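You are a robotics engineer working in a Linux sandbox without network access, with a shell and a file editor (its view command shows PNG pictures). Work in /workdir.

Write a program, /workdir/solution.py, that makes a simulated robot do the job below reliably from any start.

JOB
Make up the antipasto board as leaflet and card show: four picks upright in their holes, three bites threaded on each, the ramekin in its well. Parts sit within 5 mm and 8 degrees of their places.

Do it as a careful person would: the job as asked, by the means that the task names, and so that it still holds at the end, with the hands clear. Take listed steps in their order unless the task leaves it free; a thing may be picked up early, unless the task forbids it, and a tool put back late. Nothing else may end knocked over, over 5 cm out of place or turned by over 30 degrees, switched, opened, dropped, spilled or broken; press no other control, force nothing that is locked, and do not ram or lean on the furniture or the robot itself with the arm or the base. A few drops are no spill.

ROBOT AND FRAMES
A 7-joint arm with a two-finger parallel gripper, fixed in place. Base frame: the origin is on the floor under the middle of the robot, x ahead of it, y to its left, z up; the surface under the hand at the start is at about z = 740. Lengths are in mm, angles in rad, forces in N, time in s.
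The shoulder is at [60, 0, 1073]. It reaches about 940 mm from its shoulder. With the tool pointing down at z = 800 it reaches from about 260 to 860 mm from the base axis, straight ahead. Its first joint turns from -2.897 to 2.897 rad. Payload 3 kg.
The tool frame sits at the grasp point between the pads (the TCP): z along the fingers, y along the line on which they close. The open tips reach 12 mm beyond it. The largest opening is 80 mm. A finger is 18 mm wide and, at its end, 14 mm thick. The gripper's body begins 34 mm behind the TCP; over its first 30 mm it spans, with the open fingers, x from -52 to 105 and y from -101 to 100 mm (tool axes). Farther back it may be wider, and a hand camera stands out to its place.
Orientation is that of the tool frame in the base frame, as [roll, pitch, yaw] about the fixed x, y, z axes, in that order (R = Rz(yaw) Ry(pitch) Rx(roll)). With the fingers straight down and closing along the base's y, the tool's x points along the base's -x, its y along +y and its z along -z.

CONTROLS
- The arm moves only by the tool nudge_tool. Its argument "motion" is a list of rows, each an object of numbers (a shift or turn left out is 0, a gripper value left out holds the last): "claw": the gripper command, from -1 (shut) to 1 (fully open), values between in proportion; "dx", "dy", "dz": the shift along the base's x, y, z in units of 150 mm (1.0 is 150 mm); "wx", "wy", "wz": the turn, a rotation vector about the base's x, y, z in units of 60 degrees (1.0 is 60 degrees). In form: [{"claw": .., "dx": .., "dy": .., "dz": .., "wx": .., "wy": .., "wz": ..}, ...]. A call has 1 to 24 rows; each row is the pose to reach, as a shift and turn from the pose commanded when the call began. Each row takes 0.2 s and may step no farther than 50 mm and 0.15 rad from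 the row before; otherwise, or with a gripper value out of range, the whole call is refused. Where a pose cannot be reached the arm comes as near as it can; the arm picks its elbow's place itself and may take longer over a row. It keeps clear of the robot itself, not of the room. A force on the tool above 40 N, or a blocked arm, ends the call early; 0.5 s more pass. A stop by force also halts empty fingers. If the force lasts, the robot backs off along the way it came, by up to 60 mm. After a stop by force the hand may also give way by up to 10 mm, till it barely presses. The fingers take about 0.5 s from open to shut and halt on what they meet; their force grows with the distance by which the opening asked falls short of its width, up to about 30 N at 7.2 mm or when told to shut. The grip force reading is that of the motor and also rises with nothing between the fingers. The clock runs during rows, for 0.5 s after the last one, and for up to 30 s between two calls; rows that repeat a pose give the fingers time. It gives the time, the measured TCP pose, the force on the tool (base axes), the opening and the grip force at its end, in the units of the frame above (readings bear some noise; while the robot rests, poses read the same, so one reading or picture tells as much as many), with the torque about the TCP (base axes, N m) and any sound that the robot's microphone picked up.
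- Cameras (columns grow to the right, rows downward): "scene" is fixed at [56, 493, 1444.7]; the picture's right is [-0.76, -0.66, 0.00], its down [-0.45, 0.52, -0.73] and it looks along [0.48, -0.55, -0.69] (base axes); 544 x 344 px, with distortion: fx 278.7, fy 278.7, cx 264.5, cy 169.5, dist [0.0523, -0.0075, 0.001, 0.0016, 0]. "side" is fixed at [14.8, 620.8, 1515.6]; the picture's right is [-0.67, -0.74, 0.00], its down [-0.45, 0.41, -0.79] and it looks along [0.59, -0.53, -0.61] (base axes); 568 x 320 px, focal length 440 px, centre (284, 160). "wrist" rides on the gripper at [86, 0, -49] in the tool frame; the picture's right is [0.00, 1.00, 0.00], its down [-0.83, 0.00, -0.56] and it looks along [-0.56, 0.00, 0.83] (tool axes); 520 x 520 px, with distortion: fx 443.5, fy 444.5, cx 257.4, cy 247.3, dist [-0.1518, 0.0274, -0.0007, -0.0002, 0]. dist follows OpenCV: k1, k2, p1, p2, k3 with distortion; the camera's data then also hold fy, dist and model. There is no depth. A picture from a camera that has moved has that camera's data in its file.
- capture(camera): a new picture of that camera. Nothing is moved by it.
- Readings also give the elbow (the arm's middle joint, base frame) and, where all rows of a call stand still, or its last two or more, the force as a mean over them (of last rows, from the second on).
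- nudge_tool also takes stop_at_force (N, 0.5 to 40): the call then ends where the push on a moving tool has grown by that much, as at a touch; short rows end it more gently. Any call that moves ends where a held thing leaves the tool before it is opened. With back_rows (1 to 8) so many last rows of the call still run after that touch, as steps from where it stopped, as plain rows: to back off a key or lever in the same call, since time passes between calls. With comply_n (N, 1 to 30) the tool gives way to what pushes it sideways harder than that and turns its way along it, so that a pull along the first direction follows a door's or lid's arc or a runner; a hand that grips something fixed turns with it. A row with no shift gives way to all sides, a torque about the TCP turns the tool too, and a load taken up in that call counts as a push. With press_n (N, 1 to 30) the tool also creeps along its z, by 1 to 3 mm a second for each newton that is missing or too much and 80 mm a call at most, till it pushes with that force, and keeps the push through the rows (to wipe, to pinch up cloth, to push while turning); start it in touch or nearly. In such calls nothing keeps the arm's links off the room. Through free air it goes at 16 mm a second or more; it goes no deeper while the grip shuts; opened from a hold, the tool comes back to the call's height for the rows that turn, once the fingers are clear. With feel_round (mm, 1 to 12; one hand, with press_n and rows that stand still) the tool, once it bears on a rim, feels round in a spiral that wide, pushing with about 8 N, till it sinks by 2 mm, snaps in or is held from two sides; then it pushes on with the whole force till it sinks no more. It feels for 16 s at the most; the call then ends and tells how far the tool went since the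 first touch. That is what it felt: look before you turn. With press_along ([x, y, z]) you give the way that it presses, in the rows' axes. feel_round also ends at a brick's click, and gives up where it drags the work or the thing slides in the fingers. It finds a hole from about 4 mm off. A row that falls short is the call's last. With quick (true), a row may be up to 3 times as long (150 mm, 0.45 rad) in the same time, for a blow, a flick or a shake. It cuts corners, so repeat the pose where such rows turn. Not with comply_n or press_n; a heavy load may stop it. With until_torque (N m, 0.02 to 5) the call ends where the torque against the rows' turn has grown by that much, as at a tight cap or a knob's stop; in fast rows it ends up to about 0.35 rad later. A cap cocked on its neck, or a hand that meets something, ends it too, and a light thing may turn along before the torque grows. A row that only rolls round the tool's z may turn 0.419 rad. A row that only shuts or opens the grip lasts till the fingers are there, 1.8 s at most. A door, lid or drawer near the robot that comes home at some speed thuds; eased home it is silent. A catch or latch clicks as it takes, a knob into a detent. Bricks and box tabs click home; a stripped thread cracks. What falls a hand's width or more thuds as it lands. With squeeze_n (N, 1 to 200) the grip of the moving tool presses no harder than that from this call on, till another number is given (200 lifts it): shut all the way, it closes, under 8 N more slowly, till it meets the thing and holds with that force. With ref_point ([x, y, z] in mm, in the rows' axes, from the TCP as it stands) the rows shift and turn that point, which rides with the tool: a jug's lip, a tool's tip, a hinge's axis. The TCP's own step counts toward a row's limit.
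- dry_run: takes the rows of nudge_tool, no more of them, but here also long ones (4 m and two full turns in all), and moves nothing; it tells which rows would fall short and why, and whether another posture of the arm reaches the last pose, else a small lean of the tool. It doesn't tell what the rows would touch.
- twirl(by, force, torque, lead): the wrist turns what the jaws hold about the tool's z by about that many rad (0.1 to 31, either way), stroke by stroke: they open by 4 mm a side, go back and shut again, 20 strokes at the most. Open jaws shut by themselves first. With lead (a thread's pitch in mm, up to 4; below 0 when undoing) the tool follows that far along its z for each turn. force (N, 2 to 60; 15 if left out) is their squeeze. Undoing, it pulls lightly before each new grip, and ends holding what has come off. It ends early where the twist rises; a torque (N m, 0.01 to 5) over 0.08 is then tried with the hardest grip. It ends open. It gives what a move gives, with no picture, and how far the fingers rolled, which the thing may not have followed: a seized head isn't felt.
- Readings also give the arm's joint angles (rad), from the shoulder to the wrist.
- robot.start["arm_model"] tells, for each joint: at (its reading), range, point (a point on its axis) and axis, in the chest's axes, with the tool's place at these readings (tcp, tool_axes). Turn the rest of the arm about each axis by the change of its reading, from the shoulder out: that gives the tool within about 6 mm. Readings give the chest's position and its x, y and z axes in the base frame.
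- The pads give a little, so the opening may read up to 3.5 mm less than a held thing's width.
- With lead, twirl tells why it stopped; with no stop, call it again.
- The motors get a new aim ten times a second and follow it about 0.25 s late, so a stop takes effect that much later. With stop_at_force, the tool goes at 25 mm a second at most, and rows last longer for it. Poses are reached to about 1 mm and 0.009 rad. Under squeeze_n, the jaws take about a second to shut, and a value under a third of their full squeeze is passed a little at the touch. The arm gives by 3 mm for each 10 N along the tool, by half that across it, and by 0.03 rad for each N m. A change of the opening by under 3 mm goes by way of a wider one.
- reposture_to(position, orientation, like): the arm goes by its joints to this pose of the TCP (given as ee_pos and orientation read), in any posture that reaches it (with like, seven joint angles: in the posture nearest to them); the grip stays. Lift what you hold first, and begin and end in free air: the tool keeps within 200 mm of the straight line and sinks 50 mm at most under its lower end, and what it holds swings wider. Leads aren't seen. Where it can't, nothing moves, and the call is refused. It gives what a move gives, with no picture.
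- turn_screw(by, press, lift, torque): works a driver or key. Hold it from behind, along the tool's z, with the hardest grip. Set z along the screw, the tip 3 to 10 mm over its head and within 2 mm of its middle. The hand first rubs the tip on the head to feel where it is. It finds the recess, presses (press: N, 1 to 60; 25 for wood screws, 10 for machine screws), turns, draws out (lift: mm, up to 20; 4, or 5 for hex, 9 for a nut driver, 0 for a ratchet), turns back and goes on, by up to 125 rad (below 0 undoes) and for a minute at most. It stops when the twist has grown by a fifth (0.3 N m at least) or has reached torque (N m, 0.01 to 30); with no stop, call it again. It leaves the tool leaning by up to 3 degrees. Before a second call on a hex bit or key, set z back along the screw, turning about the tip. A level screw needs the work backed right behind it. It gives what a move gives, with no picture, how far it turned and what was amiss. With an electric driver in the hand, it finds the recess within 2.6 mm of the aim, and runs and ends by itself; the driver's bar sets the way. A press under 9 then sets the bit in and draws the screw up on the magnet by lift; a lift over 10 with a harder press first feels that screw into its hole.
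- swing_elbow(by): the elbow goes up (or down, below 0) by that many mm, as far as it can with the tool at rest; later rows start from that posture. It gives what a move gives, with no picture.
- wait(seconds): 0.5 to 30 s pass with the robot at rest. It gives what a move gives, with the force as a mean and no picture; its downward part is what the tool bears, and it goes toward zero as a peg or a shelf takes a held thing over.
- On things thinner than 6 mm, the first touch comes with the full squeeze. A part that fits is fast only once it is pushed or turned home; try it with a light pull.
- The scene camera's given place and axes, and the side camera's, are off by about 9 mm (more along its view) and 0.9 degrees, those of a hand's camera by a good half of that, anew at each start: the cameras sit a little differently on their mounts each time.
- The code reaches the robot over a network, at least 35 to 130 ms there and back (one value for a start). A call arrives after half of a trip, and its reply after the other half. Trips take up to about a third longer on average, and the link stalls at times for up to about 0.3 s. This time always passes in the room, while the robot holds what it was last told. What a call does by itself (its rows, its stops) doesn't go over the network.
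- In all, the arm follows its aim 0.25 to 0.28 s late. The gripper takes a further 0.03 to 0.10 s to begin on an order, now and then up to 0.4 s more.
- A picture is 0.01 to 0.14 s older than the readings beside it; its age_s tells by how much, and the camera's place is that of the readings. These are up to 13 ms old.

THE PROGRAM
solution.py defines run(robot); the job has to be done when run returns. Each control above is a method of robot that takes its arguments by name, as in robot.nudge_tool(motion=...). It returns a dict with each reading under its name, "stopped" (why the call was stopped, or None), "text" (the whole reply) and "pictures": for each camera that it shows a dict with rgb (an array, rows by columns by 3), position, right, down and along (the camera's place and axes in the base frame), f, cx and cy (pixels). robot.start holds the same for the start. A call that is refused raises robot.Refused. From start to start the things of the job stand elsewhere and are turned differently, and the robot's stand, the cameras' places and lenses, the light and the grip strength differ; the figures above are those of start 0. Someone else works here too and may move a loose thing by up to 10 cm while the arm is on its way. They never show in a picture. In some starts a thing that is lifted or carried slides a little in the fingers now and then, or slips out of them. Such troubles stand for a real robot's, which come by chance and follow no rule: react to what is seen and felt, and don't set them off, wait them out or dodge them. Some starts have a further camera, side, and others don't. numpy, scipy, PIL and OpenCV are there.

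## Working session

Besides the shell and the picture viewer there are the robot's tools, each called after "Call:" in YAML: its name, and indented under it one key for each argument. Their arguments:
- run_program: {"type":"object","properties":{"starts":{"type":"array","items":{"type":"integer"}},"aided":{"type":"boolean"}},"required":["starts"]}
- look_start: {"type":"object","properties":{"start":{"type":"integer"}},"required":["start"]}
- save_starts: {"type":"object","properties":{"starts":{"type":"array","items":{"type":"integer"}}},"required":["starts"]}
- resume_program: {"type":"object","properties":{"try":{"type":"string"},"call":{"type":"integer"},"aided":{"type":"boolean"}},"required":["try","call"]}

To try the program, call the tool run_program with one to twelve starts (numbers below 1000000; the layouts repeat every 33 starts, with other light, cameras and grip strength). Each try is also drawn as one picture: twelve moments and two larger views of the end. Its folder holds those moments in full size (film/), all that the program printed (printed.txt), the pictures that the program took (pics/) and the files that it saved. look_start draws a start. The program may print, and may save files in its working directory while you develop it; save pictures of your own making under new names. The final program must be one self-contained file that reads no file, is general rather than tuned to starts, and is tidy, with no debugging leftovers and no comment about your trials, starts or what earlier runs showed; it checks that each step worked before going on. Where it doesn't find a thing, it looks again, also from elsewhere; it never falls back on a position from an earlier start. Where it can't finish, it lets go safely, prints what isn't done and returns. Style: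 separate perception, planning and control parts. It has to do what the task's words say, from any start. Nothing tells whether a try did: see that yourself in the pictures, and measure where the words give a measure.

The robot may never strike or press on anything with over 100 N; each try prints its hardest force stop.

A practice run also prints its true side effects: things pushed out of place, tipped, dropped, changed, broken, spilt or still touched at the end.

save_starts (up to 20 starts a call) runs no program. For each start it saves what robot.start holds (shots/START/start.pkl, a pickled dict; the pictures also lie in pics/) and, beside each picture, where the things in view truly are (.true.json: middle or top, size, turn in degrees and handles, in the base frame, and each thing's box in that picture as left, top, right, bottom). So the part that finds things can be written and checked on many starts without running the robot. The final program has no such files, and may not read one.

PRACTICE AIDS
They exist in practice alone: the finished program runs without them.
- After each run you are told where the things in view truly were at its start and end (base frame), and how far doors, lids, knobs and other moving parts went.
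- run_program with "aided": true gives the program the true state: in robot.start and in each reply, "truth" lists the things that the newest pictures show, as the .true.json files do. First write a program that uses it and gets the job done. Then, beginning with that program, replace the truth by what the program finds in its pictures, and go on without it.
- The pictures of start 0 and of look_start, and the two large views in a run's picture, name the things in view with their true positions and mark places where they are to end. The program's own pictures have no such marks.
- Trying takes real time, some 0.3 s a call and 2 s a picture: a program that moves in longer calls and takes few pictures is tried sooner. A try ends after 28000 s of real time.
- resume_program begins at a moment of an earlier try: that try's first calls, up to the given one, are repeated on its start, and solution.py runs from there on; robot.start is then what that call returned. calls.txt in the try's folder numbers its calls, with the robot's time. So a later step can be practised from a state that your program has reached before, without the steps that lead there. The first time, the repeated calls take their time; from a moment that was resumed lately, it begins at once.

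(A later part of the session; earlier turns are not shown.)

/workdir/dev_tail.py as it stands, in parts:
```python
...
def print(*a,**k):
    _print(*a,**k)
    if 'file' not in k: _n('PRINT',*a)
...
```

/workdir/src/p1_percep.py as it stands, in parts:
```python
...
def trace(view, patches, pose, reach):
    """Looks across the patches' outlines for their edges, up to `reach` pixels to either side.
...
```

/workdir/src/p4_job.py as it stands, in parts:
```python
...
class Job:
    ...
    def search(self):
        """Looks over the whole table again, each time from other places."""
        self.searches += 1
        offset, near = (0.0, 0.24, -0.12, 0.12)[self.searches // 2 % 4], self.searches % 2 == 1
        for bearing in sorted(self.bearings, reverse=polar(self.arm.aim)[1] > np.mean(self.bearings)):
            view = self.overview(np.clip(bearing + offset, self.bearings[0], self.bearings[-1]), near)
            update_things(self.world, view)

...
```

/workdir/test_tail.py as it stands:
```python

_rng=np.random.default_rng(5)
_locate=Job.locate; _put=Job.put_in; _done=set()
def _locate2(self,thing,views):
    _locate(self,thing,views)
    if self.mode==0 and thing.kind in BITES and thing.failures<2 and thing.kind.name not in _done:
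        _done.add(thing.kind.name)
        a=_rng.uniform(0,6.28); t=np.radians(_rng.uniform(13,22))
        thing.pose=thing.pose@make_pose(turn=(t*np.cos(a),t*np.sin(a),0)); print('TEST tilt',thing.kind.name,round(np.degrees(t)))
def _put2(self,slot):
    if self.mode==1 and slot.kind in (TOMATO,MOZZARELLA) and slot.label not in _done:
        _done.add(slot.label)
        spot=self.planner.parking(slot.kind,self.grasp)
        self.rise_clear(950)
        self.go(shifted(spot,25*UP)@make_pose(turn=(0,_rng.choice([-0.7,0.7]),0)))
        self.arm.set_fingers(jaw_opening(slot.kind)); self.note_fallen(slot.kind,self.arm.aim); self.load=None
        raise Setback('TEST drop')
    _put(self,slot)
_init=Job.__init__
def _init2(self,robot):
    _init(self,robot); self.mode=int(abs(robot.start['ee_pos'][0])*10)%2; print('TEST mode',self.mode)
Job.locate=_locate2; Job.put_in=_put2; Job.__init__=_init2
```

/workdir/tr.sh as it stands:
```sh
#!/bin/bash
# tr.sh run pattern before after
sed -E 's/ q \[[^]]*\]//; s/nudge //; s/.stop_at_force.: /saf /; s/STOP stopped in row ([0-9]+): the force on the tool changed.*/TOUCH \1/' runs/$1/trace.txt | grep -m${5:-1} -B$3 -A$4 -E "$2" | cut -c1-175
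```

```bash
cd /workdir && cat src/p4_job.py
```

```text
# ======================================================================================
# The job
# ======================================================================================

class Job:
    """Surveys the table, then fills the leaflet's places step by step and checks each."""

    SETBACKS_PER_STEP = 14

    def __init__(self, robot):
        self.arm, self.world = Arm(robot), World()
        self.camera = Camera(robot.start["pictures"]["wrist"], self.arm.pose)
        self.planner = Planner(Kinematics(robot.start), self.camera, self.world)
        self.load = None        # kind of the thing in the fingers and its pose in the tool frame
        self.grasp = None       # how it was taken
        self.bearings = []      # directions in which the table lies
        self.searches = 0

    def run(self):
        for attempts_left in (2, 1, 0):
            try:
                self.survey()
                break
            except Setback:
                if not attempts_left:
                    raise
        for step in self.world.steps:
            self.fill(step)

    # ---- moving and looking

    @property
    def twist(self):
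        return polar(self.arm.aim)[3]

    def go(self, goal):
        corners = self.planner.route(self.arm.aim, goal, self.arm.span, self.load)
        if corners is None:
            raise Setback("found no free route")
        self.arm.move(corners, *((30.0, 0.11) if self.load else ()))

    def view(self):
        return View(self.camera, self.arm.picture(), self.arm.pose, self.arm.opening)

    def look_at(self, target, distance, unlike=(), twist=None, tilt=0.0):
        """A view of a point from about a distance, and from another side than the views in `unlike`."""
        twist = np.clip(self.twist, -1.2, 0.8) if twist is None else twist
        lowest = TABLE_Z + 160 + self.load[1][2, 3] + self.load[0].height / 2 if self.load else 0.0
        pose = self.planner.view(target, distance, twist, self.arm.span, unlike, tilt, lowest)
        if pose is None:
            raise Setback("found no place to look from")
        self.go(pose)
        return self.view()

    def add_view(self, views, target, distance, tilt=0.0):
        """The views and one more from another side, or from where the hand is if there is no way there."""
        try:
            return views + [self.look_at(target, distance, views, tilt=tilt)]
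        except Setback:
            return views + [self.view()]

    def overview(self, bearing, near=False):
        """A view from high up toward one bearing: of the whole table's depth, or of its near part."""
        pose = from_polar((430, bearing, 1090, 0, 0, -0.5, 0) if near else (400, bearing, 1130, 0, 0, -0.05, 0))
        if self.world.board is None:
            self.arm.move([pose])
        else:
            self.go(pose)
        view = self.view()
        self.arm.straighten_elbow()
        return view

    # ---- getting to know the table

    def sweep(self):
        """Overviews to both sides for as long as the table goes on."""
        first = float(np.clip(polar(self.arm.aim)[1], -0.9, 1.2))
        views = {first: self.overview(first)}
        for side in (-1, 1) if first < 0.2 else (1, -1):
            bearing = first
            while abs(bearing + 0.48 * side - 0.2) < 1.75:
                ahead = [(*(SHOULDER + r * np.array([np.cos(bearing + side * a), np.sin(bearing + side * a)])), TABLE_Z)
                         for r in np.arange(480, 720, 15) for a in (0.3, 0.34, 0.38)]
                if not table_goes_on(views[bearing], np.array(ahead)):
                    break
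                bearing += 0.48 * side
                views[bearing] = self.overview(bearing)
        self.bearings = sorted(views)
        return list(views.values())

    def survey(self):
        """Finds the furniture, calibrates the camera on the board and lists the loose things."""
        world = self.world
        self.arm.asked_opening = Arm.FULL_OPENING
        views = self.sweep()
        board = find_board(views)
        if board is None:
            views += [self.overview(bearing + 0.24, near=True) for bearing in self.bearings[:-1]]
            board = find_board(views)
        if board is None:
            raise Setback("the board is nowhere to be seen")
        world.board, world.table = board, find_table(views)
        self.map_table(views)
        self.calibrate(views)
        self.map_table(views)

    def map_table(self, views):
        world = self.world
        world.panels, world.prep = find_panels(views, world.board), find_slab(views, PREP_BODY, PREP_SIZE)
        world.things = []
        for view in views:
            update_things(world, view)

    def calibrate(self, overviews):
        """Views the board from four sides and fits the camera's mount to them."""
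        views = []
        for twist, distance, along in ((0.0, 290, 0), (1.3, 210, -50), (-1.2, 210, 50), (-2.5, 250, 0)):
            target = transform(self.world.board, np.array([[along, 0, 0]]))[0]
            views.append(self.look_at(target, distance, views, twist))
        mount = self.camera.mount
        for board in (self.world.board, self.world.board @ yawed(np.pi)):
            pose = calibrate(views, overviews, board)
            if pose is not None:
                self.world.board, self.camera.slack = pose, 1.5
                return
            self.camera.mount = mount
        raise Setback("the board's holes do not fit their model")

    def search(self):
        """Looks over the whole table again, each time from other places."""
        self.searches += 1
        offset, near = (0.0, 0.24, -0.12, 0.12)[self.searches // 2 % 4], self.searches % 2 == 1
        for bearing in sorted(self.bearings, reverse=polar(self.arm.aim)[1] > np.mean(self.bearings)):
            view = self.overview(np.clip(bearing + offset, self.bearings[0], self.bearings[-1]), near)
            update_things(self.world, view)

    def relocate_board(self):
        """Finds the board again after it has been moved."""
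        world = self.world
        bearing = polar(world.board @ FINGERS_DOWN)[1]
        self.rise_clear(1000)
        views = [self.overview(bearing + offset) for offset in (-0.2, 0.2)]
        pose = find_slab(views, BOARD_BODY, BOARD_SIZE)
        if pose is None:
            raise Setback("the board is nowhere to be seen")
        known, world.board = world.board, pose if pose[:3, 0] @ world.board[:3, 0] > 0 else pose @ yawed(np.pi)
        for twist in (0.6, -0.6):
            views.append(self.look_at(world.board[:3, 3], 300, views[2:], twist))
        pose = fit(views, board_patches(world), world.board, level_spread(5, 0.03), (10, 5, 3, 2)).pose
        moved = norm(transform(pose, BOARD_BODY.points) - transform(known, BOARD_BODY.points)).max() > 2.5
        world.board = pose if moved else known

    # ---- one step of the leaflet

    def fill(self, step):
        """Fills the places of one step, trying again after each setback."""
        for _ in range(len(step) + self.SETBACKS_PER_STEP):
            slot = None
            try:
                self.free_hand()
                slot, thing = self.next_part(step)
                if self.pick_up(thing, slot):
                    self.put_in(slot)
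            except Setback as setback:
                print(f"{slot.label if slot else 'next part'}: {setback}")
                self.arm.forget_aim()
            if all(slot.filled for slot in step):
                return
        raise DeadEnd("too many setbacks in one step")

    def next_part(self, step):
        """An empty place of the step and a loose thing for it, from a new search if need be."""
        for looks_left in (3, 2, 1, 0):
            choices = [(slot, thing) for slot, thing in product(step, self.world.things)
                       if not slot.filled and thing.kind is slot.kind]
            slot, thing = min(choices, default=(None, None), key=lambda choice: (choice[1].failures, choice[1].missed))
            if thing and (thing.failures < 3 or looks_left < 3):
                thing.failures += 1
                return slot, thing
            if looks_left:
                self.search()
        raise Setback("cannot find it on the table")

    # ---- taking a thing

    def examine(self, thing):
        """Looks at a thing from two sides. Gives it, or the one of its kind that is now nearest, with the views."""
        views = []
        for _ in range(5):
            middle = (thing.middle + thing.position) / 2
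            view = self.look_at(middle, 300 if thing.missed else 185 if thing.kind in BITES else 230, views)
            was_missed = thing.missed
            update_things(self.world, view)
            seen = [t for t in self.world.things
                    if t.kind is thing.kind and not t.missed and norm(t.position - thing.position) < 160]
            if seen and (thing.missed or was_missed):
                thing, views = min(seen, key=lambda t: norm(t.position - thing.position)), []
            elif thing.missed > 1:
                break
            else:
                views.append(view)
                if len(views) > 1 and not thing.missed:
                    return thing, views[-2:]
        raise Setback(f"the {thing.kind.name} is not where it was")

    def locate(self, thing, views):
        """Measures how a thing lies. A toppled bite shows its bore to few sides, so it gets more views."""
        result = measure(views, thing)
        if thing.kind in BITES and tilt_of(result.pose) > 0.1:
            for _ in range(2):
                views = self.add_view(views, thing.position, 185)
            result = measure(views, thing)
        if result.share < 0.35:
            raise Setback(f"could not make out how the {thing.kind.name} lies")
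        thing.pose = result.pose

    def pick_up(self, thing, slot):
        """Measures a thing, takes it and lifts it. Tells whether the grasp suits its place too."""
        arm, kind = self.arm, thing.kind
        arm.asked_opening = jaw_opening(kind)
        thing, views = self.examine(thing)
        self.locate(thing, views)
        self.mind_posture()
        arm.straighten_elbow()
        fitting = self.planner.grasp(thing, slot, self.twist)
        grasp = fitting or self.planner.makeshift_grasp(thing, self.twist)
        if grasp is None:
            raise Setback(f"found no grasp for the {kind.name}")
        self.reach_round(thing, grasp)
        arm.set_fingers(0, squeeze_n=kind.squeeze)
        if not (self.holds(kind) if fitting else arm.grips_something()):
            raise Setback(f"the fingers shut to {arm.opening:.1f} mm, which is not a {kind.name}")
        self.world.things.remove(thing)
        if stands_in_socket(kind, thing.pose):
            self.world.sockets.append(thing.position)
        self.load, self.grasp = (kind, grasp.held), grasp
        if fitting:
            self.check_load(self.view(), (0.6, 0.2, 0.004))
        arm.rise(LIFT, 12.0)
        return fitting is not None

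    def reach_round(self, thing, grasp):
        """Lowers the open fingers round a thing, after a last look that it is still there."""
        arm, kind = self.arm, thing.kind
        self.go(shifted(grasp.tool, 50 * UP))
        check = fit_outline(self.view(), kind, grasp.thing)
        shift = (check.pose - grasp.thing)[:3, 3]
        if check.share < 0.25 or norm(shift) > 4:
            raise Setback(f"the {kind.name} has moved")
        grasp.tool, grasp.thing = shifted(grasp.tool, shift / 2), shifted(grasp.thing, shift / 2)
        thing.tried.append(grasp.tool)
        arm.move([shifted(grasp.tool, 36 * UP)])
        if arm.lower(grasp.tool[2, 3], 4.0, 4.0) > 3.0:
            raise Setback(f"the fingers met something beside the {kind.name}")
        grasp.tool = arm.pose

    def holds(self, kind):
        return max(1.0, 0.95 * kind.width - 4) < self.arm.opening < kind.width + 2

    def check_load(self, view, spread):
        """Makes sure that the thing is still held and measures how it sits in the fingers."""
        kind, held = self.load
        if not self.holds(kind):
            raise Setback(f"the {kind.name} slipped out of the fingers")
        result = measure_held(view, kind, held, spread)
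        if result.share > 0.3:
            self.load = (kind, inverse(view.tool) @ result.pose)

    # ---- putting a thing in its place

    def put_in(self, slot):
        """Carries the held thing over its place, works it in, lets go and checks it."""
        arm, kind, slipped = self.arm, slot.kind, False
        try:
            goal = self.hover(slot)
            if kind in BITES:
                self.thread(slot, goal)
            else:
                self.insert(kind, goal)
        except Setback:
            if norm((arm.pose @ self.load[1] - self.world.board @ slot.pose)[:2, 3]) > 30 or arm.grips_something():
                raise
            slipped = True      # right over its place, so it may have fallen in
        arm.set_fingers(jaw_opening(kind))
        self.load, slot.filled = None, True
        self.rise_clear(self.world.board[2, 3] + PICK_TIP + 45)
        self.check_place(slot, 2 if slipped else 1)

    def check_place(self, slot, times):
        """Makes sure that a thing shows in its place so many times, in up to four views from different sides."""
        place, views = self.world.board @ slot.pose, [self.view()]
        for looks_left in (3, 2, 1, 0):
            if sum(sits_in_place(view, slot.kind, place) for view in views) >= times:
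                return
            if looks_left:
                views = self.add_view(views, place[:3, 3], 230, -0.2)
        slot.filled = False
        self.note_fallen(slot.kind, place)
        if slot.kind in BITES:
            self.check_pick(slot, views)
        raise Setback("it did not end in its place")

    def check_pick(self, slot, views):
        """Measures how the pick of a bite leans in its hole, as it may after a touch."""
        slot.lean = measure_tip(views, self.world.board, slot)
        if slot.lean is None:
            for other in self.world.stack_of(slot):
                other.filled = False
            raise DeadEnd(f"the pick for the {slot.kind.name} has come out of its hole")

    def tool_for(self, goal, height=0.0):
        """Tool pose that holds the load at a height over a goal."""
        return shifted(goal, height * UP) @ inverse(self.load[1])

    def hover(self, slot):
        """Brings the load over its place and looks at it and the board. Gives the pose to let go of it in."""
        for relocated in (False, True):
            seat, cost = self.planner.placing(slot, self.load[1])
            if cost >= UNUSABLE:
                raise Setback(f"cannot reach the place with the {slot.kind.name} held like this")
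            goal = seat @ self.load[1]
            self.go(self.planner.over_the_tips(seat, *self.load))
            view = self.view()
            self.check_load(view, (0.3, 2.5, 0.008))
            if relocated or board_is_still_there(view, self.world):
                return goal
            self.relocate_board()

    def insert(self, kind, goal):
        """Lowers a pick or the ramekin into its hole, trying round about where it meets the rim."""
        arm = self.arm
        depth = self.world.board[2, 3] - (goal[2, 3] - kind.height / 2)
        for offset in [0, 0, *search_ring(1.0), *search_ring(2.0), *search_ring(3.2)]:
            aim = shifted(goal, offset)
            arm.move([self.tool_for(aim, depth + 6)], 25.0)
            seat = self.tool_for(aim)[2, 3]
            left = arm.lower(seat - 2, 4.0, 1.5) - 2
            if 2 < left < depth - 0.7:
                left = arm.lower(seat - 2, 9.0, 1.5) - 2
            if not self.holds(kind):
                raise Setback(f"the {kind.name} slipped out of the fingers")
            if left < depth - 10:
                return
            if left > depth - 0.7:      # it stands on the board, which tells how far it hangs down
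                self.load = (kind, inverse(arm.aim) @ shifted(arm.aim @ self.load[1], (depth - left) * UP))
            arm.rise(depth + 6, 8.0)
            self.check_load(self.view(), (0.3, 2.5, 0.01))
        raise Setback(f"the {kind.name} would not go in")

    def thread(self, slot, goal):
        """Lowers a bite gently over the tip of its pick, and measures both anew where it meets the tip.

        Once the tip is in the bore the hand does not go back, for a bite that binds would draw the pick out.
        """
        arm, kind = self.arm, slot.kind
        mouth = self.world.board[2, 3] + PICK_TIP - (goal[2, 3] - kind.height / 2)
        for offset in [0, 0, *search_ring(2.0)[:4]]:
            aim = shifted(goal, slot.lean + offset)
            arm.move([self.tool_for(aim, mouth + 5)], 25.0)
            seat = self.tool_for(aim)[2, 3]
            if arm.lower(seat + mouth - 9, 2.5, 1.0) < 1.5:
                if norm(slot.lean) > 1.5:
                    arm.move([shifted(arm.aim, -slot.lean)], 2.0)       # stands the pick upright again
                arm.lower(seat, 4.0, 2.5)
                if not self.holds(kind):
                    raise Setback(f"the {kind.name} slipped out of the fingers")
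                return
            over, views = self.planner.over_the_tips(arm.aim, *self.load), []
            arm.move([over], 10.0)
            for _ in range(2):
                views = self.add_view(views, (self.world.board @ slot.pose)[:3, 3], 230, -0.2)
            self.check_pick(slot, views)
            self.go(over)
            self.check_load(self.view(), (0.5, 2.5, 0.3))
            if norm(turn_between(self.grasp.held, self.load[1])) > 0.2:
                raise Setback(f"the {kind.name} has turned in the fingers")
        raise Setback(f"the {kind.name} would not go on its pick")

    # ---- getting out of trouble

    def rise_clear(self, z):
        if self.arm.aim[2, 3] < z - 3:
            self.arm.rise(z - self.arm.aim[2, 3])

    def free_hand(self):
        """Leaves the hand empty and over everything on the table."""
        arm = self.arm
        if self.load and not arm.grips_something():
            self.note_fallen(self.load[0], arm.aim)
            self.load = None
        elif not self.load and arm.asked_opening == 0:
            arm.set_fingers(arm.opening + 13)
        try:
            if self.load:
                self.set_down()
        finally:
            self.mind_posture()
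        self.rise_clear(TABLE_Z + 180)

    def note_fallen(self, kind, pose):
        """Notes that a thing is to be looked for on the table under a pose."""
        self.world.things.append(Thing(kind, make_pose((*pose[:2, 3], TABLE_Z + kind.height / 2)), missed=1))

    def mind_posture(self):
        """Brings a contorted arm back into the posture that the planner counts on, high over the table."""
        if not self.arm.is_contorted:
            return
        rest = from_polar((530, polar(self.arm.aim)[1], TABLE_Z + 360, 0, 0, 0, 0))
        with suppress(Setback):
            self.rise_clear(TABLE_Z + 260)
        with suppress(Setback):
            self.go(rest)
        self.arm.reposture(rest, self.planner.kinematics.joints_for(rest[None])[0][0])

    def set_down(self):
        """Puts the held thing down on a free spot, or else back where it came from, as it does a standing pick."""
        arm, (kind, held) = self.arm, self.load
        if self.world.support_z((arm.aim @ held)[:3, 3]) == self.world.board[2, 3]:
            self.rise_clear(self.planner.over_the_tips(arm.aim, kind, held)[2, 3])
        spot = None if stands_in_socket(kind, self.grasp.thing) else self.planner.parking(kind, self.grasp)
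        if spot is None or self.planner.route(arm.aim, shifted(spot, 30 * UP), arm.span, self.load) is None:
            spot = self.grasp.thing @ inverse(held)
        self.go(shifted(spot, 30 * UP))
        arm.lower(spot[2, 3] - 1, 3.0, 2.0)
        arm.set_fingers(jaw_opening(kind))
        self.world.things.append(Thing(kind, arm.pose @ held))
        self.load = None

    def finish(self):
        """Takes the hand well away from the board and says what is done."""
        for _ in range(3):
            try:
                self.free_hand()
                self.rise_clear(TABLE_Z + 260)
                break
            except Setback as setback:
                print(f"clearing the hand: {setback}")
                self.arm.forget_aim()
        missing = [slot.label for slot in self.world.slots if not slot.filled]
        print("Not done: " + ", ".join(missing) if missing else "The board is made up.")


def run(robot):
    job = Job(robot)
    try:
        job.run()
    except Exception as error:      # whatever went wrong, the hand must still let go and get clear
        print(f"Giving up: {error}")
    job.finish()
```

```bash
cd /workdir && cat src/p*.py test_tail.py dev_tail.py > solution.py && python3 -m py_compile solution.py && wc -l solution.py
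```

```text
1999 solution.py
```

Call:
run_program:
  starts: [77,81,74,76,82,83]
  aided: true

```text
start 77: the program ran to its end; ended at 1228 s after 598 calls; force stops 0; side effects: none; picture: runs/024_start77/film.png
truly, at the start (base frame, mm): antipasto board middle [574.0, 127.0, 756.0], turned -6.0 degrees; cocktail pick middle [687.0, 456.0, 812.0], turned -75.0 degrees; cocktail pick middle [698.0, 418.0, 812.0], turned -75.0 degrees; cocktail pick middle [708.0, 379.0, 812.0], turned -75.0 degrees; cocktail pick middle [719.0, 340.0, 812.0], turned -75.0 degrees; olive ramekin middle [489.0, 347.0, 757.0], turned -136.0 degrees; mozzarella ball middle [753.0, -296.0, 752.0], turned 160.0 degrees; cherry tomato middle [599.0, -313.0, 752.0], turned -4.0 degrees; green olive middle [419.0, -201.0, 752.0], turned -68.0 degrees; salami chunk middle [681.0, -87.0, 758.0], turned 43.0 degrees; cheese cube middle [474.0, -127.0, 750.0], turned 174.0 degrees; green olive middle [760.0, -232.0, 752.0], turned 134.0 degrees; mozzarella ball middle [755.0, -173.0, 752.0], turned 100.0 degrees; cherry tomato middle [628.0, -94.0, 762.0], turned 81.0 degrees; green olive middle [465.0, -310.0, 752.0], turned 4.0 degrees; salami chunk middle [601.0, -262.0, 758.0], turned -116.0 degrees
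truly, at the end (base frame, mm): antipasto board middle [574.0, 127.0, 756.0], turned -6.0 degrees; cocktail pick middle [623.0, 122.0, 816.0], turned -109.0 degrees; cocktail pick middle [565.0, 128.0, 816.0], turned -15.0 degrees; cocktail pick middle [508.0, 133.0, 816.0], turned -15.0 degrees; cocktail pick middle [450.0, 139.0, 816.0], turned -161.0 degrees; olive ramekin middle [688.0, 115.0, 771.0], turned 151.0 degrees; mozzarella ball middle [450.0, 139.0, 798.0], turned 155.0 degrees; cherry tomato middle [450.0, 140.0, 823.0], turned -40.0 degrees; green olive middle [508.0, 133.0, 834.0], turned 1.0 degrees; salami chunk middle [508.0, 133.0, 794.0], turned 59.0 degrees; cheese cube middle [507.0, 133.0, 812.0], turned 175.0 degrees; green olive middle [450.0, 139.0, 847.0], turned -172.0 degrees; mozzarella ball middle [565.0, 127.0, 798.0], turned -10.0 degrees; cherry tomato middle [565.0, 127.0, 823.0], turned -41.0 degrees; green olive middle [565.0, 127.0, 847.0], turned 13.0 degrees; salami chunk middle [623.0, 122.0, 794.0], turned -62.0 degrees
TEST mode 0
pick 4: the arm was stopped on its way (stopped in row 16: the held thing left the tool; the commanded pose is now the measured one)
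TEST tilt mozzarella 20
mozzarella on pick 1: the mozzarella would not go on its pick
TEST tilt salami 16
TEST tilt tomato 16
tomato on pick 1: the tomato has turned in the fingers
TEST tilt cheese 13
tomato on pick 3: the arm was stopped on its way (stopped in row 14: the held thing left the tool; the commanded pose is now the measured one)
TEST tilt olive 22
olive on pick 1: the olive has moved
olive on pick 4: the arm was stopped on its way (stopped in row 7: the held thing left the tool; the commanded pose is now the measured one)
The board is made up.

start 81: the program ran to its end; ended at 1106 s after 510 calls; force stops 0; side effects: none; picture: runs/024_start81/film.png
truly, at the start (base frame, mm): antipasto board middle [484.0, 34.0, 756.0], turned -17.0 degrees; cocktail pick middle [536.0, 302.0, 812.0], turned -88.0 degrees; cocktail pick middle [537.0, 262.0, 812.0], turned -88.0 degrees; cocktail pick middle [539.0, 223.0, 812.0], turned -88.0 degrees; cocktail pick middle [540.0, 183.0, 812.0], turned -88.0 degrees; olive ramekin middle [509.0, 499.0, 757.0], turned -27.0 degrees; mozzarella ball middle [642.0, -467.0, 752.0], turned 125.0 degrees; cherry tomato middle [600.0, -335.0, 762.0], turned -60.0 degrees; green olive middle [655.0, -124.0, 752.0], turned -155.0 degrees; salami chunk middle [567.0, -412.0, 748.0], turned 139.0 degrees; cheese cube middle [706.0, -105.0, 750.0], turned -177.0 degrees; green olive middle [547.0, -217.0, 762.0], turned -173.0 degrees; mozzarella ball middle [758.0, -239.0, 752.0], turned 126.0 degrees; cherry tomato middle [350.0, -301.0, 752.0], turned 154.0 degrees; green olive middle [713.0, 23.0, 752.0], turned -107.0 degrees; salami chunk middle [675.0, -352.0, 758.0], turned -3.0 degrees
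truly, at the end (base frame, mm): antipasto board middle [484.0, 34.0, 756.0], turned -17.0 degrees; cocktail pick middle [420.0, 53.0, 816.0], turned 168.0 degrees; cocktail pick middle [531.0, 20.0, 816.0], turned 157.0 degrees; cocktail pick middle [475.0, 36.0, 816.0], turned 156.0 degrees; cocktail pick middle [364.0, 71.0, 816.0], turned -52.0 degrees; olive ramekin middle [594.0, 0.0, 771.0], turned 15.0 degrees; mozzarella ball middle [476.0, 36.0, 798.0], turned -29.0 degrees; cherry tomato middle [365.0, 71.0, 823.0], turned -107.0 degrees; green olive middle [365.0, 71.0, 847.0], turned 127.0 degrees; salami chunk middle [531.0, 19.0, 794.0], turned -12.0 degrees; cheese cube middle [419.0, 54.0, 812.0], turned 73.0 degrees; green olive middle [530.0, 20.0, 834.0], turned 20.0 degrees; mozzarella ball middle [364.0, 71.0, 798.0], turned -101.0 degrees; cherry tomato middle [475.0, 37.0, 823.0], turned -178.0 degrees; green olive middle [475.0, 37.0, 847.0], turned 133.0 degrees; salami chunk middle [420.0, 53.0, 794.0], turned -65.0 degrees
TEST mode 0
TEST tilt mozzarella 20
mozzarella on pick 1: the mozzarella has turned in the fingers
TEST tilt salami 16
TEST tilt tomato 16
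tomato on pick 1: the tomato has turned in the fingers
TEST tilt cheese 13
TEST tilt olive 22
olive on pick 1: the olive has turned in the fingers
The board is made up.

start 74: the program ran to its end; ended at 923 s after 459 calls; force stops 0; side effects: none; picture: runs/024_start74/film.png
truly, at the start (base frame, mm): antipasto board middle [681.0, 91.0, 756.0], turned -115.0 degrees; cocktail pick middle [588.0, 448.0, 812.0], turned -74.0 degrees; cocktail pick middle [599.0, 410.0, 812.0], turned -74.0 degrees; cocktail pick middle [609.0, 371.0, 812.0], turned -74.0 degrees; cocktail pick middle [620.0, 332.0, 812.0], turned -74.0 degrees; olive ramekin middle [766.0, 352.0, 757.0], turned 58.0 degrees; mozzarella ball middle [749.0, -180.0, 762.0], turned 35.0 degrees; cherry tomato middle [665.0, -213.0, 762.0], turned 19.0 degrees; green olive middle [449.0, -23.0, 752.0], turned -174.0 degrees; salami chunk middle [832.0, -266.0, 748.0], turned -120.0 degrees; cheese cube middle [628.0, -299.0, 760.0], turned -132.0 degrees; green olive middle [812.0, -344.0, 752.0], turned 12.0 degrees; mozzarella ball middle [729.0, -240.0, 762.0], turned 39.0 degrees; cherry tomato middle [648.0, -378.0, 752.0], turned -162.0 degrees; green olive middle [487.0, -237.0, 752.0], turned 20.0 degrees; salami chunk middle [587.0, -188.0, 758.0], turned 109.0 degrees
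truly, at the end (base frame, mm): antipasto board middle [681.0, 91.0, 756.0], turned -115.0 degrees; cocktail pick middle [660.0, 47.0, 816.0], turned 164.0 degrees; cocktail pick middle [734.0, 205.0, 816.0], turned 170.0 degrees; cocktail pick middle [709.0, 152.0, 816.0], turned 177.0 degrees; cocktail pick middle [685.0, 99.0, 816.0], turned 163.0 degrees; olive ramekin middle [633.0, -13.0, 771.0], turned -146.0 degrees; mozzarella ball middle [734.0, 204.0, 798.0], turned 67.0 degrees; cherry tomato middle [685.0, 99.0, 823.0], turned 9.0 degrees; green olive middle [708.0, 152.0, 834.0], turned 11.0 degrees; salami chunk middle [660.0, 47.0, 794.0], turned 170.0 degrees; cheese cube middle [709.0, 151.0, 812.0], turned -114.0 degrees; green olive middle [685.0, 99.0, 847.0], turned 94.0 degrees; mozzarella ball middle [684.0, 98.0, 798.0], turned -1.0 degrees; cherry tomato middle [733.0, 204.0, 823.0], turned 172.0 degrees; green olive middle [735.0, 205.0, 847.0], turned 100.0 degrees; salami chunk middle [709.0, 151.0, 794.0], turned -132.0 degrees
TEST mode 0
TEST tilt mozzarella 20
mozzarella on pick 1: the mozzarella has turned in the fingers
TEST tilt salami 16
TEST tilt tomato 16
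TEST tilt cheese 13
cheese on pick 4: the cheese has moved
TEST tilt olive 22
olive on pick 1: the olive has turned in the fingers
The board is made up.

start 76: the program ran to its end; ended at 913 s after 448 calls; force stops 0; side effects: none; picture: runs/024_start76/film.png
truly, at the start (base frame, mm): antipasto board middle [569.0, 70.0, 756.0], turned 8.0 degrees; cocktail pick middle [507.0, 380.0, 812.0], turned -80.0 degrees; cocktail pick middle [514.0, 341.0, 812.0], turned -80.0 degrees; cocktail pick middle [522.0, 301.0, 812.0], turned -80.0 degrees; cocktail pick middle [529.0, 262.0, 812.0], turned -80.0 degrees; olive ramekin middle [753.0, 289.0, 757.0], turned 62.0 degrees; mozzarella ball middle [852.0, -271.0, 752.0], turned -90.0 degrees; cherry tomato middle [823.0, -169.0, 752.0], turned 13.0 degrees; green olive middle [640.0, -52.0, 752.0], turned 137.0 degrees; salami chunk middle [641.0, -321.0, 758.0], turned 42.0 degrees; cheese cube middle [805.0, -240.0, 750.0], turned -45.0 degrees; green olive middle [520.0, -258.0, 752.0], turned -8.0 degrees; mozzarella ball middle [454.0, -108.0, 752.0], turned -79.0 degrees; cherry tomato middle [746.0, -369.0, 752.0], turned 123.0 degrees; green olive middle [755.0, -142.0, 762.0], turned -80.0 degrees; salami chunk middle [545.0, -78.0, 748.0], turned 154.0 degrees
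truly, at the end (base frame, mm): antipasto board middle [569.0, 70.0, 756.0], turned 8.0 degrees; cocktail pick middle [560.0, 69.0, 816.0], turned 164.0 degrees; cocktail pick middle [502.0, 61.0, 816.0], turned -11.0 degrees; cocktail pick middle [618.0, 77.0, 816.0], turned -18.0 degrees; cocktail pick middle [445.0, 53.0, 816.0], turned 169.0 degrees; olive ramekin middle [683.0, 86.0, 771.0], turned -145.0 degrees; mozzarella ball middle [445.0, 53.0, 798.0], turned 113.0 degrees; cherry tomato middle [445.0, 52.0, 823.0], turned 45.0 degrees; green olive middle [446.0, 53.0, 847.0], turned 85.0 degrees; salami chunk middle [503.0, 61.0, 794.0], turned -140.0 degrees; cheese cube middle [617.0, 77.0, 812.0], turned 8.0 degrees; green olive middle [617.0, 77.0, 834.0], turned 14.0 degrees; mozzarella ball middle [560.0, 69.0, 798.0], turned -162.0 degrees; cherry tomato middle [560.0, 70.0, 823.0], turned -124.0 degrees; green olive middle [559.0, 69.0, 847.0], turned -132.0 degrees; salami chunk middle [618.0, 77.0, 794.0], turned 71.0 degrees
TEST mode 0
TEST tilt mozzarella 20
mozzarella on pick 1: the mozzarella has turned in the fingers
TEST tilt salami 16
TEST tilt tomato 16
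TEST tilt cheese 13
TEST tilt olive 22
olive on pick 1: the olive has turned in the fingers
The board is made up.

start 82: the program ran to its end; ended at 1146 s after 538 calls; force stops 0; side effects: none; picture: runs/024_start82/film.png
truly, at the start (base frame, mm): antipasto board middle [516.0, 144.0, 756.0], turned 176.0 degrees; cocktail pick middle [468.0, 384.0, 812.0], turned -106.0 degrees; cocktail pick middle [457.0, 345.0, 812.0], turned -106.0 degrees; cocktail pick middle [446.0, 307.0, 812.0], turned -106.0 degrees; cocktail pick middle [436.0, 268.0, 812.0], turned -106.0 degrees; olive ramekin middle [605.0, 398.0, 757.0], turned 41.0 degrees; mozzarella ball middle [768.0, -159.0, 752.0], turned -89.0 degrees; cherry tomato middle [767.0, -95.0, 752.0], turned 28.0 degrees; green olive middle [643.0, 1.0, 752.0], turned -108.0 degrees; salami chunk middle [446.0, -93.0, 748.0], turned 56.0 degrees; cheese cube middle [551.0, -381.0, 750.0], turned 20.0 degrees; green olive middle [511.0, -47.0, 750.0], turned -88.0 degrees; mozzarella ball middle [475.0, -275.0, 752.0], turned -132.0 degrees; cherry tomato middle [467.0, -220.0, 752.0], turned -139.0 degrees; green olive middle [624.0, -112.0, 762.0], turned -144.0 degrees; salami chunk middle [660.0, -45.0, 758.0], turned -79.0 degrees
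truly, at the end (base frame, mm): antipasto board middle [516.0, 144.0, 756.0], turned 176.0 degrees; cocktail pick middle [525.0, 144.0, 816.0], turned -111.0 degrees; cocktail pick middle [468.0, 148.0, 816.0], turned -39.0 degrees; cocktail pick middle [641.0, 135.0, 816.0], turned 37.0 degrees; olive ramekin middle [402.0, 153.0, 771.0], turned -175.0 degrees; mozzarella ball middle [641.0, 135.0, 798.0], turned -127.0 degrees; cherry tomato middle [525.0, 144.0, 823.0], turned 105.0 degrees; green olive middle [583.0, 140.0, 834.0], turned 114.0 degrees; salami chunk middle [467.0, 149.0, 794.0], turned 17.0 degrees; cheese cube middle [467.0, 148.0, 812.0], turned 84.0 degrees; green olive middle [641.0, 136.0, 847.0], turned 27.0 degrees; mozzarella ball middle [525.0, 144.0, 798.0], turned 102.0 degrees; cherry tomato middle [641.0, 135.0, 823.0], turned -112.0 degrees; green olive middle [525.0, 144.0, 847.0], turned 167.0 degrees; salami chunk middle [583.0, 140.0, 794.0], turned -53.0 degrees; cheese cube middle [583.0, 139.0, 812.0], turned 176.0 degrees
TEST mode 1
mozzarella on pick 1: the mozzarella has moved
mozzarella on pick 1: TEST drop
salami on pick 2: the arm was stopped on its way (stopped in row 11: the held thing left the tool; the commanded pose is now the measured one)
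mozzarella on pick 3: the arm was stopped on its way (stopped in row 24: the held thing left the tool; the commanded pose is now the measured one)
tomato on pick 1: found no free route
tomato on pick 3: TEST drop
ramekin in its well: the arm was stopped on its way (stopped in row 7: the held thing left the tool; the commanded pose is now the measured one)
The board is made up.

start 83: the program ran to its end; ended at 1484 s after 667 calls; force stops 0; side effects: none; picture: runs/024_start83/film.png
truly, at the start (base frame, mm): antipasto board middle [706.0, 152.0, 756.0], turned -91.0 degrees; cocktail pick middle [697.0, 502.0, 812.0], turned -64.0 degrees; cocktail pick middle [714.0, 466.0, 812.0], turned -64.0 degrees; cocktail pick middle [732.0, 430.0, 812.0], turned -64.0 degrees; cocktail pick middle [750.0, 394.0, 812.0], turned -64.0 degrees; olive ramekin middle [444.0, 363.0, 757.0], turned 15.0 degrees; mozzarella ball middle [861.0, -314.0, 752.0], turned -41.0 degrees; cherry tomato middle [711.0, -49.0, 762.0], turned -25.0 degrees; green olive middle [759.0, -350.0, 752.0], turned 49.0 degrees; salami chunk middle [814.0, 186.0, 748.0], turned -130.0 degrees; cheese cube middle [854.0, -180.0, 750.0], turned -160.0 degrees; green olive middle [564.0, 7.0, 752.0], turned 130.0 degrees; mozzarella ball middle [780.0, -237.0, 762.0], turned -90.0 degrees; cherry tomato middle [725.0, -185.0, 762.0], turned -172.0 degrees; green olive middle [598.0, -330.0, 752.0], turned -51.0 degrees; salami chunk middle [482.0, 46.0, 748.0], turned -66.0 degrees
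truly, at the end (base frame, mm): antipasto board middle [706.0, 152.0, 756.0], turned -91.0 degrees; cocktail pick middle [706.0, 102.0, 816.0], turned -53.0 degrees; cocktail pick middle [706.0, 160.0, 816.0], turned -143.0 degrees; cocktail pick middle [707.0, 276.0, 816.0], turned 13.0 degrees; cocktail pick middle [707.0, 218.0, 816.0], turned -13.0 degrees; olive ramekin middle [444.0, 363.0, 757.0], turned 15.0 degrees; mozzarella ball middle [706.0, 160.0, 798.0], turned 123.0 degrees; cherry tomato middle [706.0, 160.0, 823.0], turned 139.0 degrees; green olive middle [707.0, 160.0, 847.0], turned 3.0 degrees; salami chunk middle [706.0, 103.0, 794.0], turned -147.0 degrees; cheese cube middle [705.0, 102.0, 812.0], turned -88.0 degrees; green olive middle [702.0, 249.0, 784.0], turned -158.0 degrees; mozzarella ball middle [707.0, 276.0, 798.0], turned -131.0 degrees; cherry tomato middle [707.0, 277.0, 823.0], turned -47.0 degrees; green olive middle [707.0, 218.0, 834.0], turned -95.0 degrees; salami chunk middle [706.0, 218.0, 794.0], turned -136.0 degrees
TEST mode 0
TEST tilt mozzarella 20
TEST tilt salami 16
TEST tilt tomato 16
tomato on pick 1: the tomato has turned in the fingers
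TEST tilt cheese 13
TEST tilt olive 22
olive on pick 1: it did not end in its place
olive on pick 4: the olive is not where it was
olive on pick 4: the olive is not where it was
olive on pick 4: the olive is not where it was
olive on pick 4: found no grasp for the olive
olive on pick 4: found no grasp for the olive
olive on pick 4: found no grasp for the olive
olive on pick 4: found no grasp for the olive
olive on pick 4: found no grasp for the olive
olive on pick 4: found no grasp for the olive
olive on pick 4: found no grasp for the olive
olive on pick 4: found no grasp for the olive
olive on pick 4: found no grasp for the olive
olive on pick 4: found no grasp for the olive
olive on pick 4: found no grasp for the olive
Giving up: too many setbacks in one step
Not done: olive on pick 4, ramekin in its well
```

```bash
cd /workdir && ./tr.sh 024_start83 "did not end in its place" 42 3 | cut -c1-230
```

```text
313 pic 92 look_at<examine<pick_up 
    measure olive [563.4   7.4 753.4] tilt 0 share 0.81/137
PRINT TEST tilt olive 22
314 t641 3  go<reach_round<pick_up [563.4, 6.7, 805.8] op 32.8 F [0.1, -0.1, -0.3]  
315 pic 93 reach_round<pick_up 
    fit reach_round d [3.1 0.3 0. ] [566.4   7.7 753.4] tilt 22 share 0.37/93
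316 t642 2  reach_round<pick_up [565.4, 6.7, 791.5] op 32.8 F [-0.7, 1.1, 1.3]  
317 t645 10 {saf 4.0} reach_round<pick_up [564.7, 7.2, 755.4] op 32.8 F [0.6, -0.4, -0.4]  
318 t646 2 {'squeeze_n': 15.0} pick_up [564.7, 7.2, 755.4] op 19.9 F [0.3, 0.5, -0.1]  
319 pic 94 pick_up TRUE held [ 0.3 -0.2  2.5] tilt 0
    measure_held olive was [-0.5  0.   2. ] now [-3.1 -0.   1.2] turn [0.  0.1 0. ] share 0.31/66
320 t648 7  pick_up [565.1, 8.3, 800.5] op 19.9 F [0.3, 0.7, 0.2]  
321 t654 24  go<hover<put_in<_put2 [694.1, 224.7, 920.4] op 19.9 F [0.1, -0.6, -0.5]  
322 t656 8  go<hover<put_in<_put2 [707.3, 274.4, 920.7] op 19.9 F [-0.8, 0.9, 0.2]  
323 pic 95 hover<put_in<_put2 TRUE held [ 0.4 -0.1  2.2] tilt 22
    measure_held olive was [-3.1 -0.   1.2] now [-2.7  0.   0.5] turn [ 0. -0.  0.] share 0.25/63
    fit board_is_still_there d [-0.   0.7  0. ] [706. 152. 772.] tilt 0 share 0.62/350
324 t658 3  thread<put_in<_put2 [707.1, 273.9, 899.8] op 19.9 F [0.3, 0.9, -0.7]  
325 t661 15 {saf 2.5} thread<put_in<_put2 [706.3, 274.0, 885.1] op 19.9 F [1.1, -0.8, 0.7]  
326 t664 12 {saf 4.0} thread<put_in<_put2 [706.8, 273.9, 855.5] op 19.9 F [0.5, 0.2, 0.4]  
327 t665 2  put_in<_put2 [706.9, 273.9, 855.6] op 32.7 F [-0.1, -0.5, -1.6]  
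328 t667 7  rise_clear<put_in<_put2 [707.1, 274.7, 923.6] op 32.7 F [0.1, -0.6, -0.1]  
329 pic 96 check_place<put_in<_put2 
    colour_share olive 0.00
330 t670 10  go<look_at<add_view<check_place<put_in<_put2 [691.1, 211.3, 980.0] op 32.7 F [0.9, 0.0, -0.1]  
331 pic 97 look_at<add_view<check_place<put_in<_put2 
    colour_share olive 0.00
    colour_share olive 0.00
332 t674 13  go<look_at<add_view<check_place<put_in<_put2 [754.6, 230.1, 979.1] op 32.7 F [0.5, 0.4, -0.7]  
333 pic 98 look_at<add_view<check_place<put_in<_put2 
    colour_share olive 0.00
    colour_share olive 0.00
    colour_share olive 0.00
334 t680 24  go<look_at<add_view<check_place<put_in<_put2 [644.5, 257.8, 979.4] op 32.7 F [-0.2, -0.2, -0.3]  
335 t680 2  go<look_at<add_view<check_place<put_in<_put2 [643.5, 257.9, 979.4] op 32.7 F [-0.1, -0.1, 0.5]  
336 pic 99 look_at<add_view<check_place<put_in<_put2 
    colour_share olive 0.00
    colour_share olive 0.00
    colour_share olive 0.00
    colour_share olive 0.00
    fit measure_tip d [ 1.9  3.3 -0.1] [709.5 279.6 816.4] tilt 4 share 0.81/105
    measure_tip [ 3.8  6.7 -0. ]
PRINT olive on pick 1: it did not end in its place
337 t686 23  go<look_at<examine<pick_up [518.0, -234.1, 857.9] op 32.7 F [0.6, 0.5, -0.1]  
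338 pic 100 look_at<examine<pick_up 
339 t691 19  go<look_at<examine<pick_up [524.0, -252.5, 857.0] op 32.7 F [0.8, 0.3, 0.0]  
```

View /workdir/runs/024_start83/film.png

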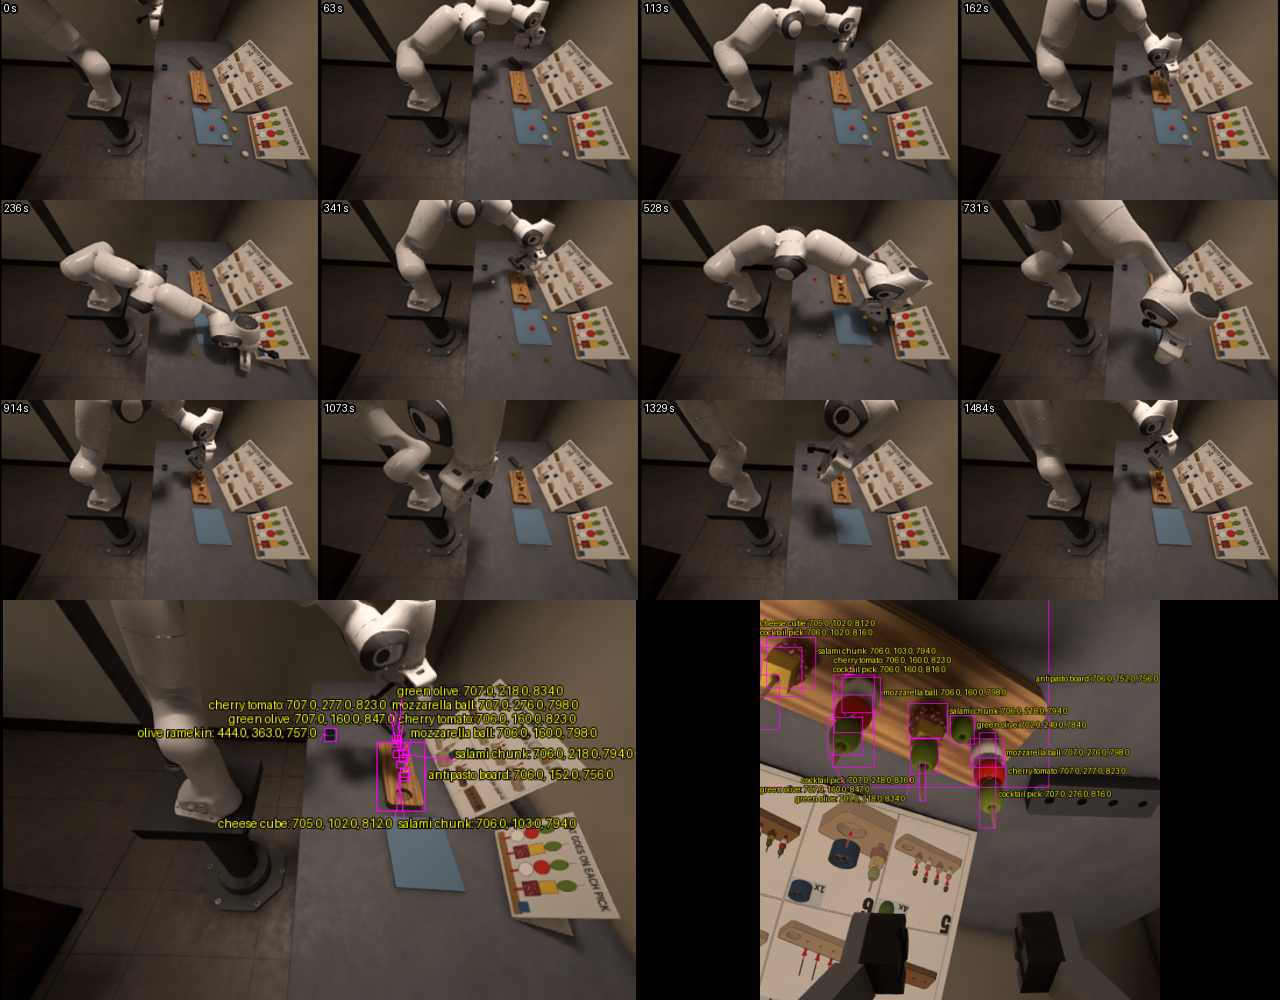

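```bash
cd /workdir && cat > t_share.py <<'E'
import re,glob,collections,numpy as np
for runs in (('015','017','019'),('020','024')):
    D=collections.defaultdict(list)
    for r in runs:
        for f in sorted(glob.glob(f'runs/{r}_start*/trace.txt')):
            L=open(f).read().split('\n')
            for i,l in enumerate(L):
                m=re.match(r'\s+measure_held (\w+).*share ([\d.]+)/(\d+)',l)
                if m:
                    w='hover' if 'hover' in L[i-1] else 'pick' if ' pick_up' in L[i-1] else 'other'
                    t=re.search(r'tilt (\d+)',L[i-1]); 
                    D[m[1],w].append((float(m[2]),int(t[1]) if t else -1,f.split('/')[1]))
                m=re.match(r'\s+fit reach_round .*tilt (\d+) share ([\d.]+)/(\d+)',l)
                if m: D['any','reach'].append((float(m[2]),int(m[1]),f.split('/')[1]))
    print(runs)
    for k in sorted(D):
        if k[1]=='other': continue
        v=sorted(D[k]); s=np.array([x[0] for x in v])
        print(k,len(v),np.percentile(s,[5,25,50]).round(2),[(a,b,c[:3]+c[9:]) for a,b,c in v[:6]])
E
python3 t_share.py
```

```text
('015', '017', '019')
('any', 'reach') 662 [0.68 0.8  0.84] [(0.0, 0, '01542'), (0.0, 0, '01544'), (0.0, 0, '01546'), (0.0, 0, '01547'), (0.0, 0, '01757'), (0.0, 0, '01758')]
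('cheese', 'hover') 71 [0.52 0.65 0.72] [(0.41, 179, '01761'), (0.43, 180, '01961'), (0.46, 0, '01964'), (0.51, 0, '01762'), (0.52, 0, '01971'), (0.55, 1, '01545')]
('cheese', 'pick') 73 [0.38 0.5  0.6 ] [(0.22, 0, '01760'), (0.32, 0, '01754'), (0.34, 0, '01545'), (0.38, 0, '01968'), (0.38, 0, '01985'), (0.41, 0, '01759')]
('mozzarella', 'hover') 73 [0.5  0.63 0.7 ] [(0.32, 0, '01763'), (0.4, 0, '01971'), (0.44, 0, '01970'), (0.49, 0, '01967'), (0.5, 0, '01540'), (0.52, 0, '01525')]
('mozzarella', 'pick') 72 [0.44 0.62 0.72] [(0.37, 0, '01965'), (0.42, 0, '01757'), (0.43, 0, '01758'), (0.43, 0, '01964'), (0.44, 0, '01967'), (0.5, 1, '01970')]
('olive', 'hover') 144 [0.37 0.51 0.58] [(0.17, 0, '01754'), (0.27, 0, '01548'), (0.28, 1, '01548'), (0.35, 1, '01967'), (0.36, 0, '01758'), (0.36, 0, '01759')]
('olive', 'pick') 148 [0.27 0.51 0.59] [(0.05, 0, '01541'), (0.07, 0, '01760'), (0.11, 0, '01965'), (0.15, 0, '01968'), (0.16, 90, '01972'), (0.19, 0, '01760')]
('pick', 'hover') 144 [0.53 0.76 0.84] [(0.45, 0, '01757'), (0.47, 0, '01544'), (0.5, 0, '01757'), (0.52, 0, '01543'), (0.52, 0, '01757'), (0.53, 0, '01542')]
('pick', 'pick') 144 [0.71 0.77 0.81] [(0.43, 0, '01757'), (0.59, 0, '01968'), (0.67, 0, '01968'), (0.68, 0, '01762'), (0.69, 0, '01968'), (0.7, 0, '01754')]
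('ramekin', 'hover') 34 [0.33 0.46 0.54] [(0.25, 0, '01969'), (0.32, 0, '01756'), (0.34, 0, '01971'), (0.34, 1, '01968'), (0.39, 0, '01759'), (0.4, 0, '01545')]
('ramekin', 'pick') 36 [0.6  0.7  0.77] [(0.45, 0, '01542'), (0.55, 0, '01964'), (0.61, 0, '01966'), (0.62, 0, '01762'), (0.64, 0, '01541'), (0.67, 0, '01545')]
('salami', 'hover') 72 [0.65 0.72 0.78] [(0.46, 0, '01549'), (0.52, 0, '01967'), (0.58, 0, '01545'), (0.65, 0, '01969'), (0.65, 0, '01972'), (0.66, 0, '01754')]
('salami', 'pick') 75 [0.57 0.7  0.75] [(0.4, 0, '01549'), (0.43, 0, '01967'), (0.49, 0, '01752'), (0.56, 0, '01542'), (0.57, 23, '01759'), (0.61, 0, '01758')]
('tomato', 'hover') 82 [0.39 0.66 0.78] [(0.21, 39, '01965'), (0.29, 172, '01965'), (0.32, 168, '01965'), (0.36, 11, '01967'), (0.39, 12, '01965'), (0.42, 11, '01546')]
('tomato', 'pick') 83 [0.26 0.44 0.57] [(0.12, 0, '01964'), (0.21, 119, '01965'), (0.23, 0, '01969'), (0.24, 0, '01971'), (0.26, 179, '01762'), (0.3, 0, '01965')]
('020', '024')
('any', 'reach') 282 [0.44 0.76 0.84] [(0.0, 0, '02474'), (0.0, 0, '02482'), (0.25, 22, '02477'), (0.28, 22, '02474'), (0.36, 22, '02476'), (0.37, 22, '02483')]
('cheese', 'hover') 27 [0.33 0.42 0.71] [(0.3, 11, '02077'), (0.33, 0, '02483'), (0.34, 12, '02474'), (0.35, 0, '02081'), (0.36, 0, '02079'), (0.37, 12, '02074')]
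('cheese', 'pick') 28 [0.31 0.44 0.58] [(0.22, 6, '02477'), (0.31, 1, '02474'), (0.31, 3, '02074'), (0.32, 8, '02077'), (0.41, 0, '02079'), (0.42, 0, '02076')]
('mozzarella', 'hover') 35 [0.43 0.61 0.75] [(0.26, 20, '02474'), (0.4, 21, '02076'), (0.44, 0, '02076'), (0.55, 20, '02476'), (0.56, 0, '02077'), (0.58, 0, '02476')]
('mozzarella', 'pick') 46 [0.45 0.59 0.7 ] [(0.35, 0, '02474'), (0.38, 118, '02075'), (0.44, 1, '02474'), (0.49, 0, '02076'), (0.5, 0, '02481'), (0.51, 0, '02076')]
('olive', 'hover') 59 [0.25 0.42 0.54] [(0.03, 22, '02077'), (0.19, 1, '02075'), (0.2, 0, '02074'), (0.25, 22, '02483'), (0.26, 22, '02481'), (0.28, 0, '02079')]
('olive', 'pick') 60 [0.2  0.45 0.58] [(0.11, 90, '02077'), (0.16, 0, '02077'), (0.17, 0, '02074'), (0.2, 0, '02081'), (0.22, 0, '02481'), (0.25, 0, '02476')]
('pick', 'hover') 56 [0.53 0.72 0.8 ] [(0.51, 0, '02476'), (0.52, 0, '02076'), (0.52, 0, '02482'), (0.53, 0, '02476'), (0.53, 0, '02481'), (0.54, 0, '02076')]
('pick', 'pick') 57 [0.71 0.77 0.8 ] [(0.68, 0, '02076'), (0.68, 0, '02080'), (0.71, 0, '02075'), (0.71, 0, '02482'), (0.73, 0, '02076'), (0.74, 0, '02080')]
('ramekin', 'hover') 10 [0.37 0.46 0.62] [(0.36, 0, '02079'), (0.39, 1, '02477'), (0.43, 0, '02482'), (0.57, 1, '02076'), (0.59, 1, '02476'), (0.64, 0, '02481')]
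('ramekin', 'pick') 11 [0.65 0.66 0.76] [(0.65, 0, '02074'), (0.65, 0, '02075'), (0.66, 0, '02482'), (0.67, 0, '02474'), (0.72, 0, '02477'), (0.76, 0, '02482')]
('salami', 'hover') 29 [0.27 0.44 0.75] [(0.21, 16, '02476'), (0.27, 16, '02477'), (0.28, 16, '02077'), (0.32, 16, '02081'), (0.37, 15, '02076'), (0.37, 16, '02483')]
('salami', 'pick') 30 [0.19 0.54 0.66] [(0.16, 0, '02476'), (0.19, 0, '02477'), (0.2, 0, '02077'), (0.26, 0, '02074'), (0.27, 0, '02483'), (0.31, 0, '02076')]
('tomato', 'hover') 31 [0.44 0.64 0.75] [(0.38, 16, '02481'), (0.4, 16, '02081'), (0.48, 0, '02077'), (0.51, 17, '02476'), (0.54, 16, '02076'), (0.6, 1, '02080')]
('tomato', 'pick') 41 [0.37 0.47 0.63] [(0.36, 0, '02477'), (0.37, 0, '02076'), (0.37, 1, '02477'), (0.4, 0, '02476'), (0.4, 0, '02482'), (0.41, 1, '02079')]
```

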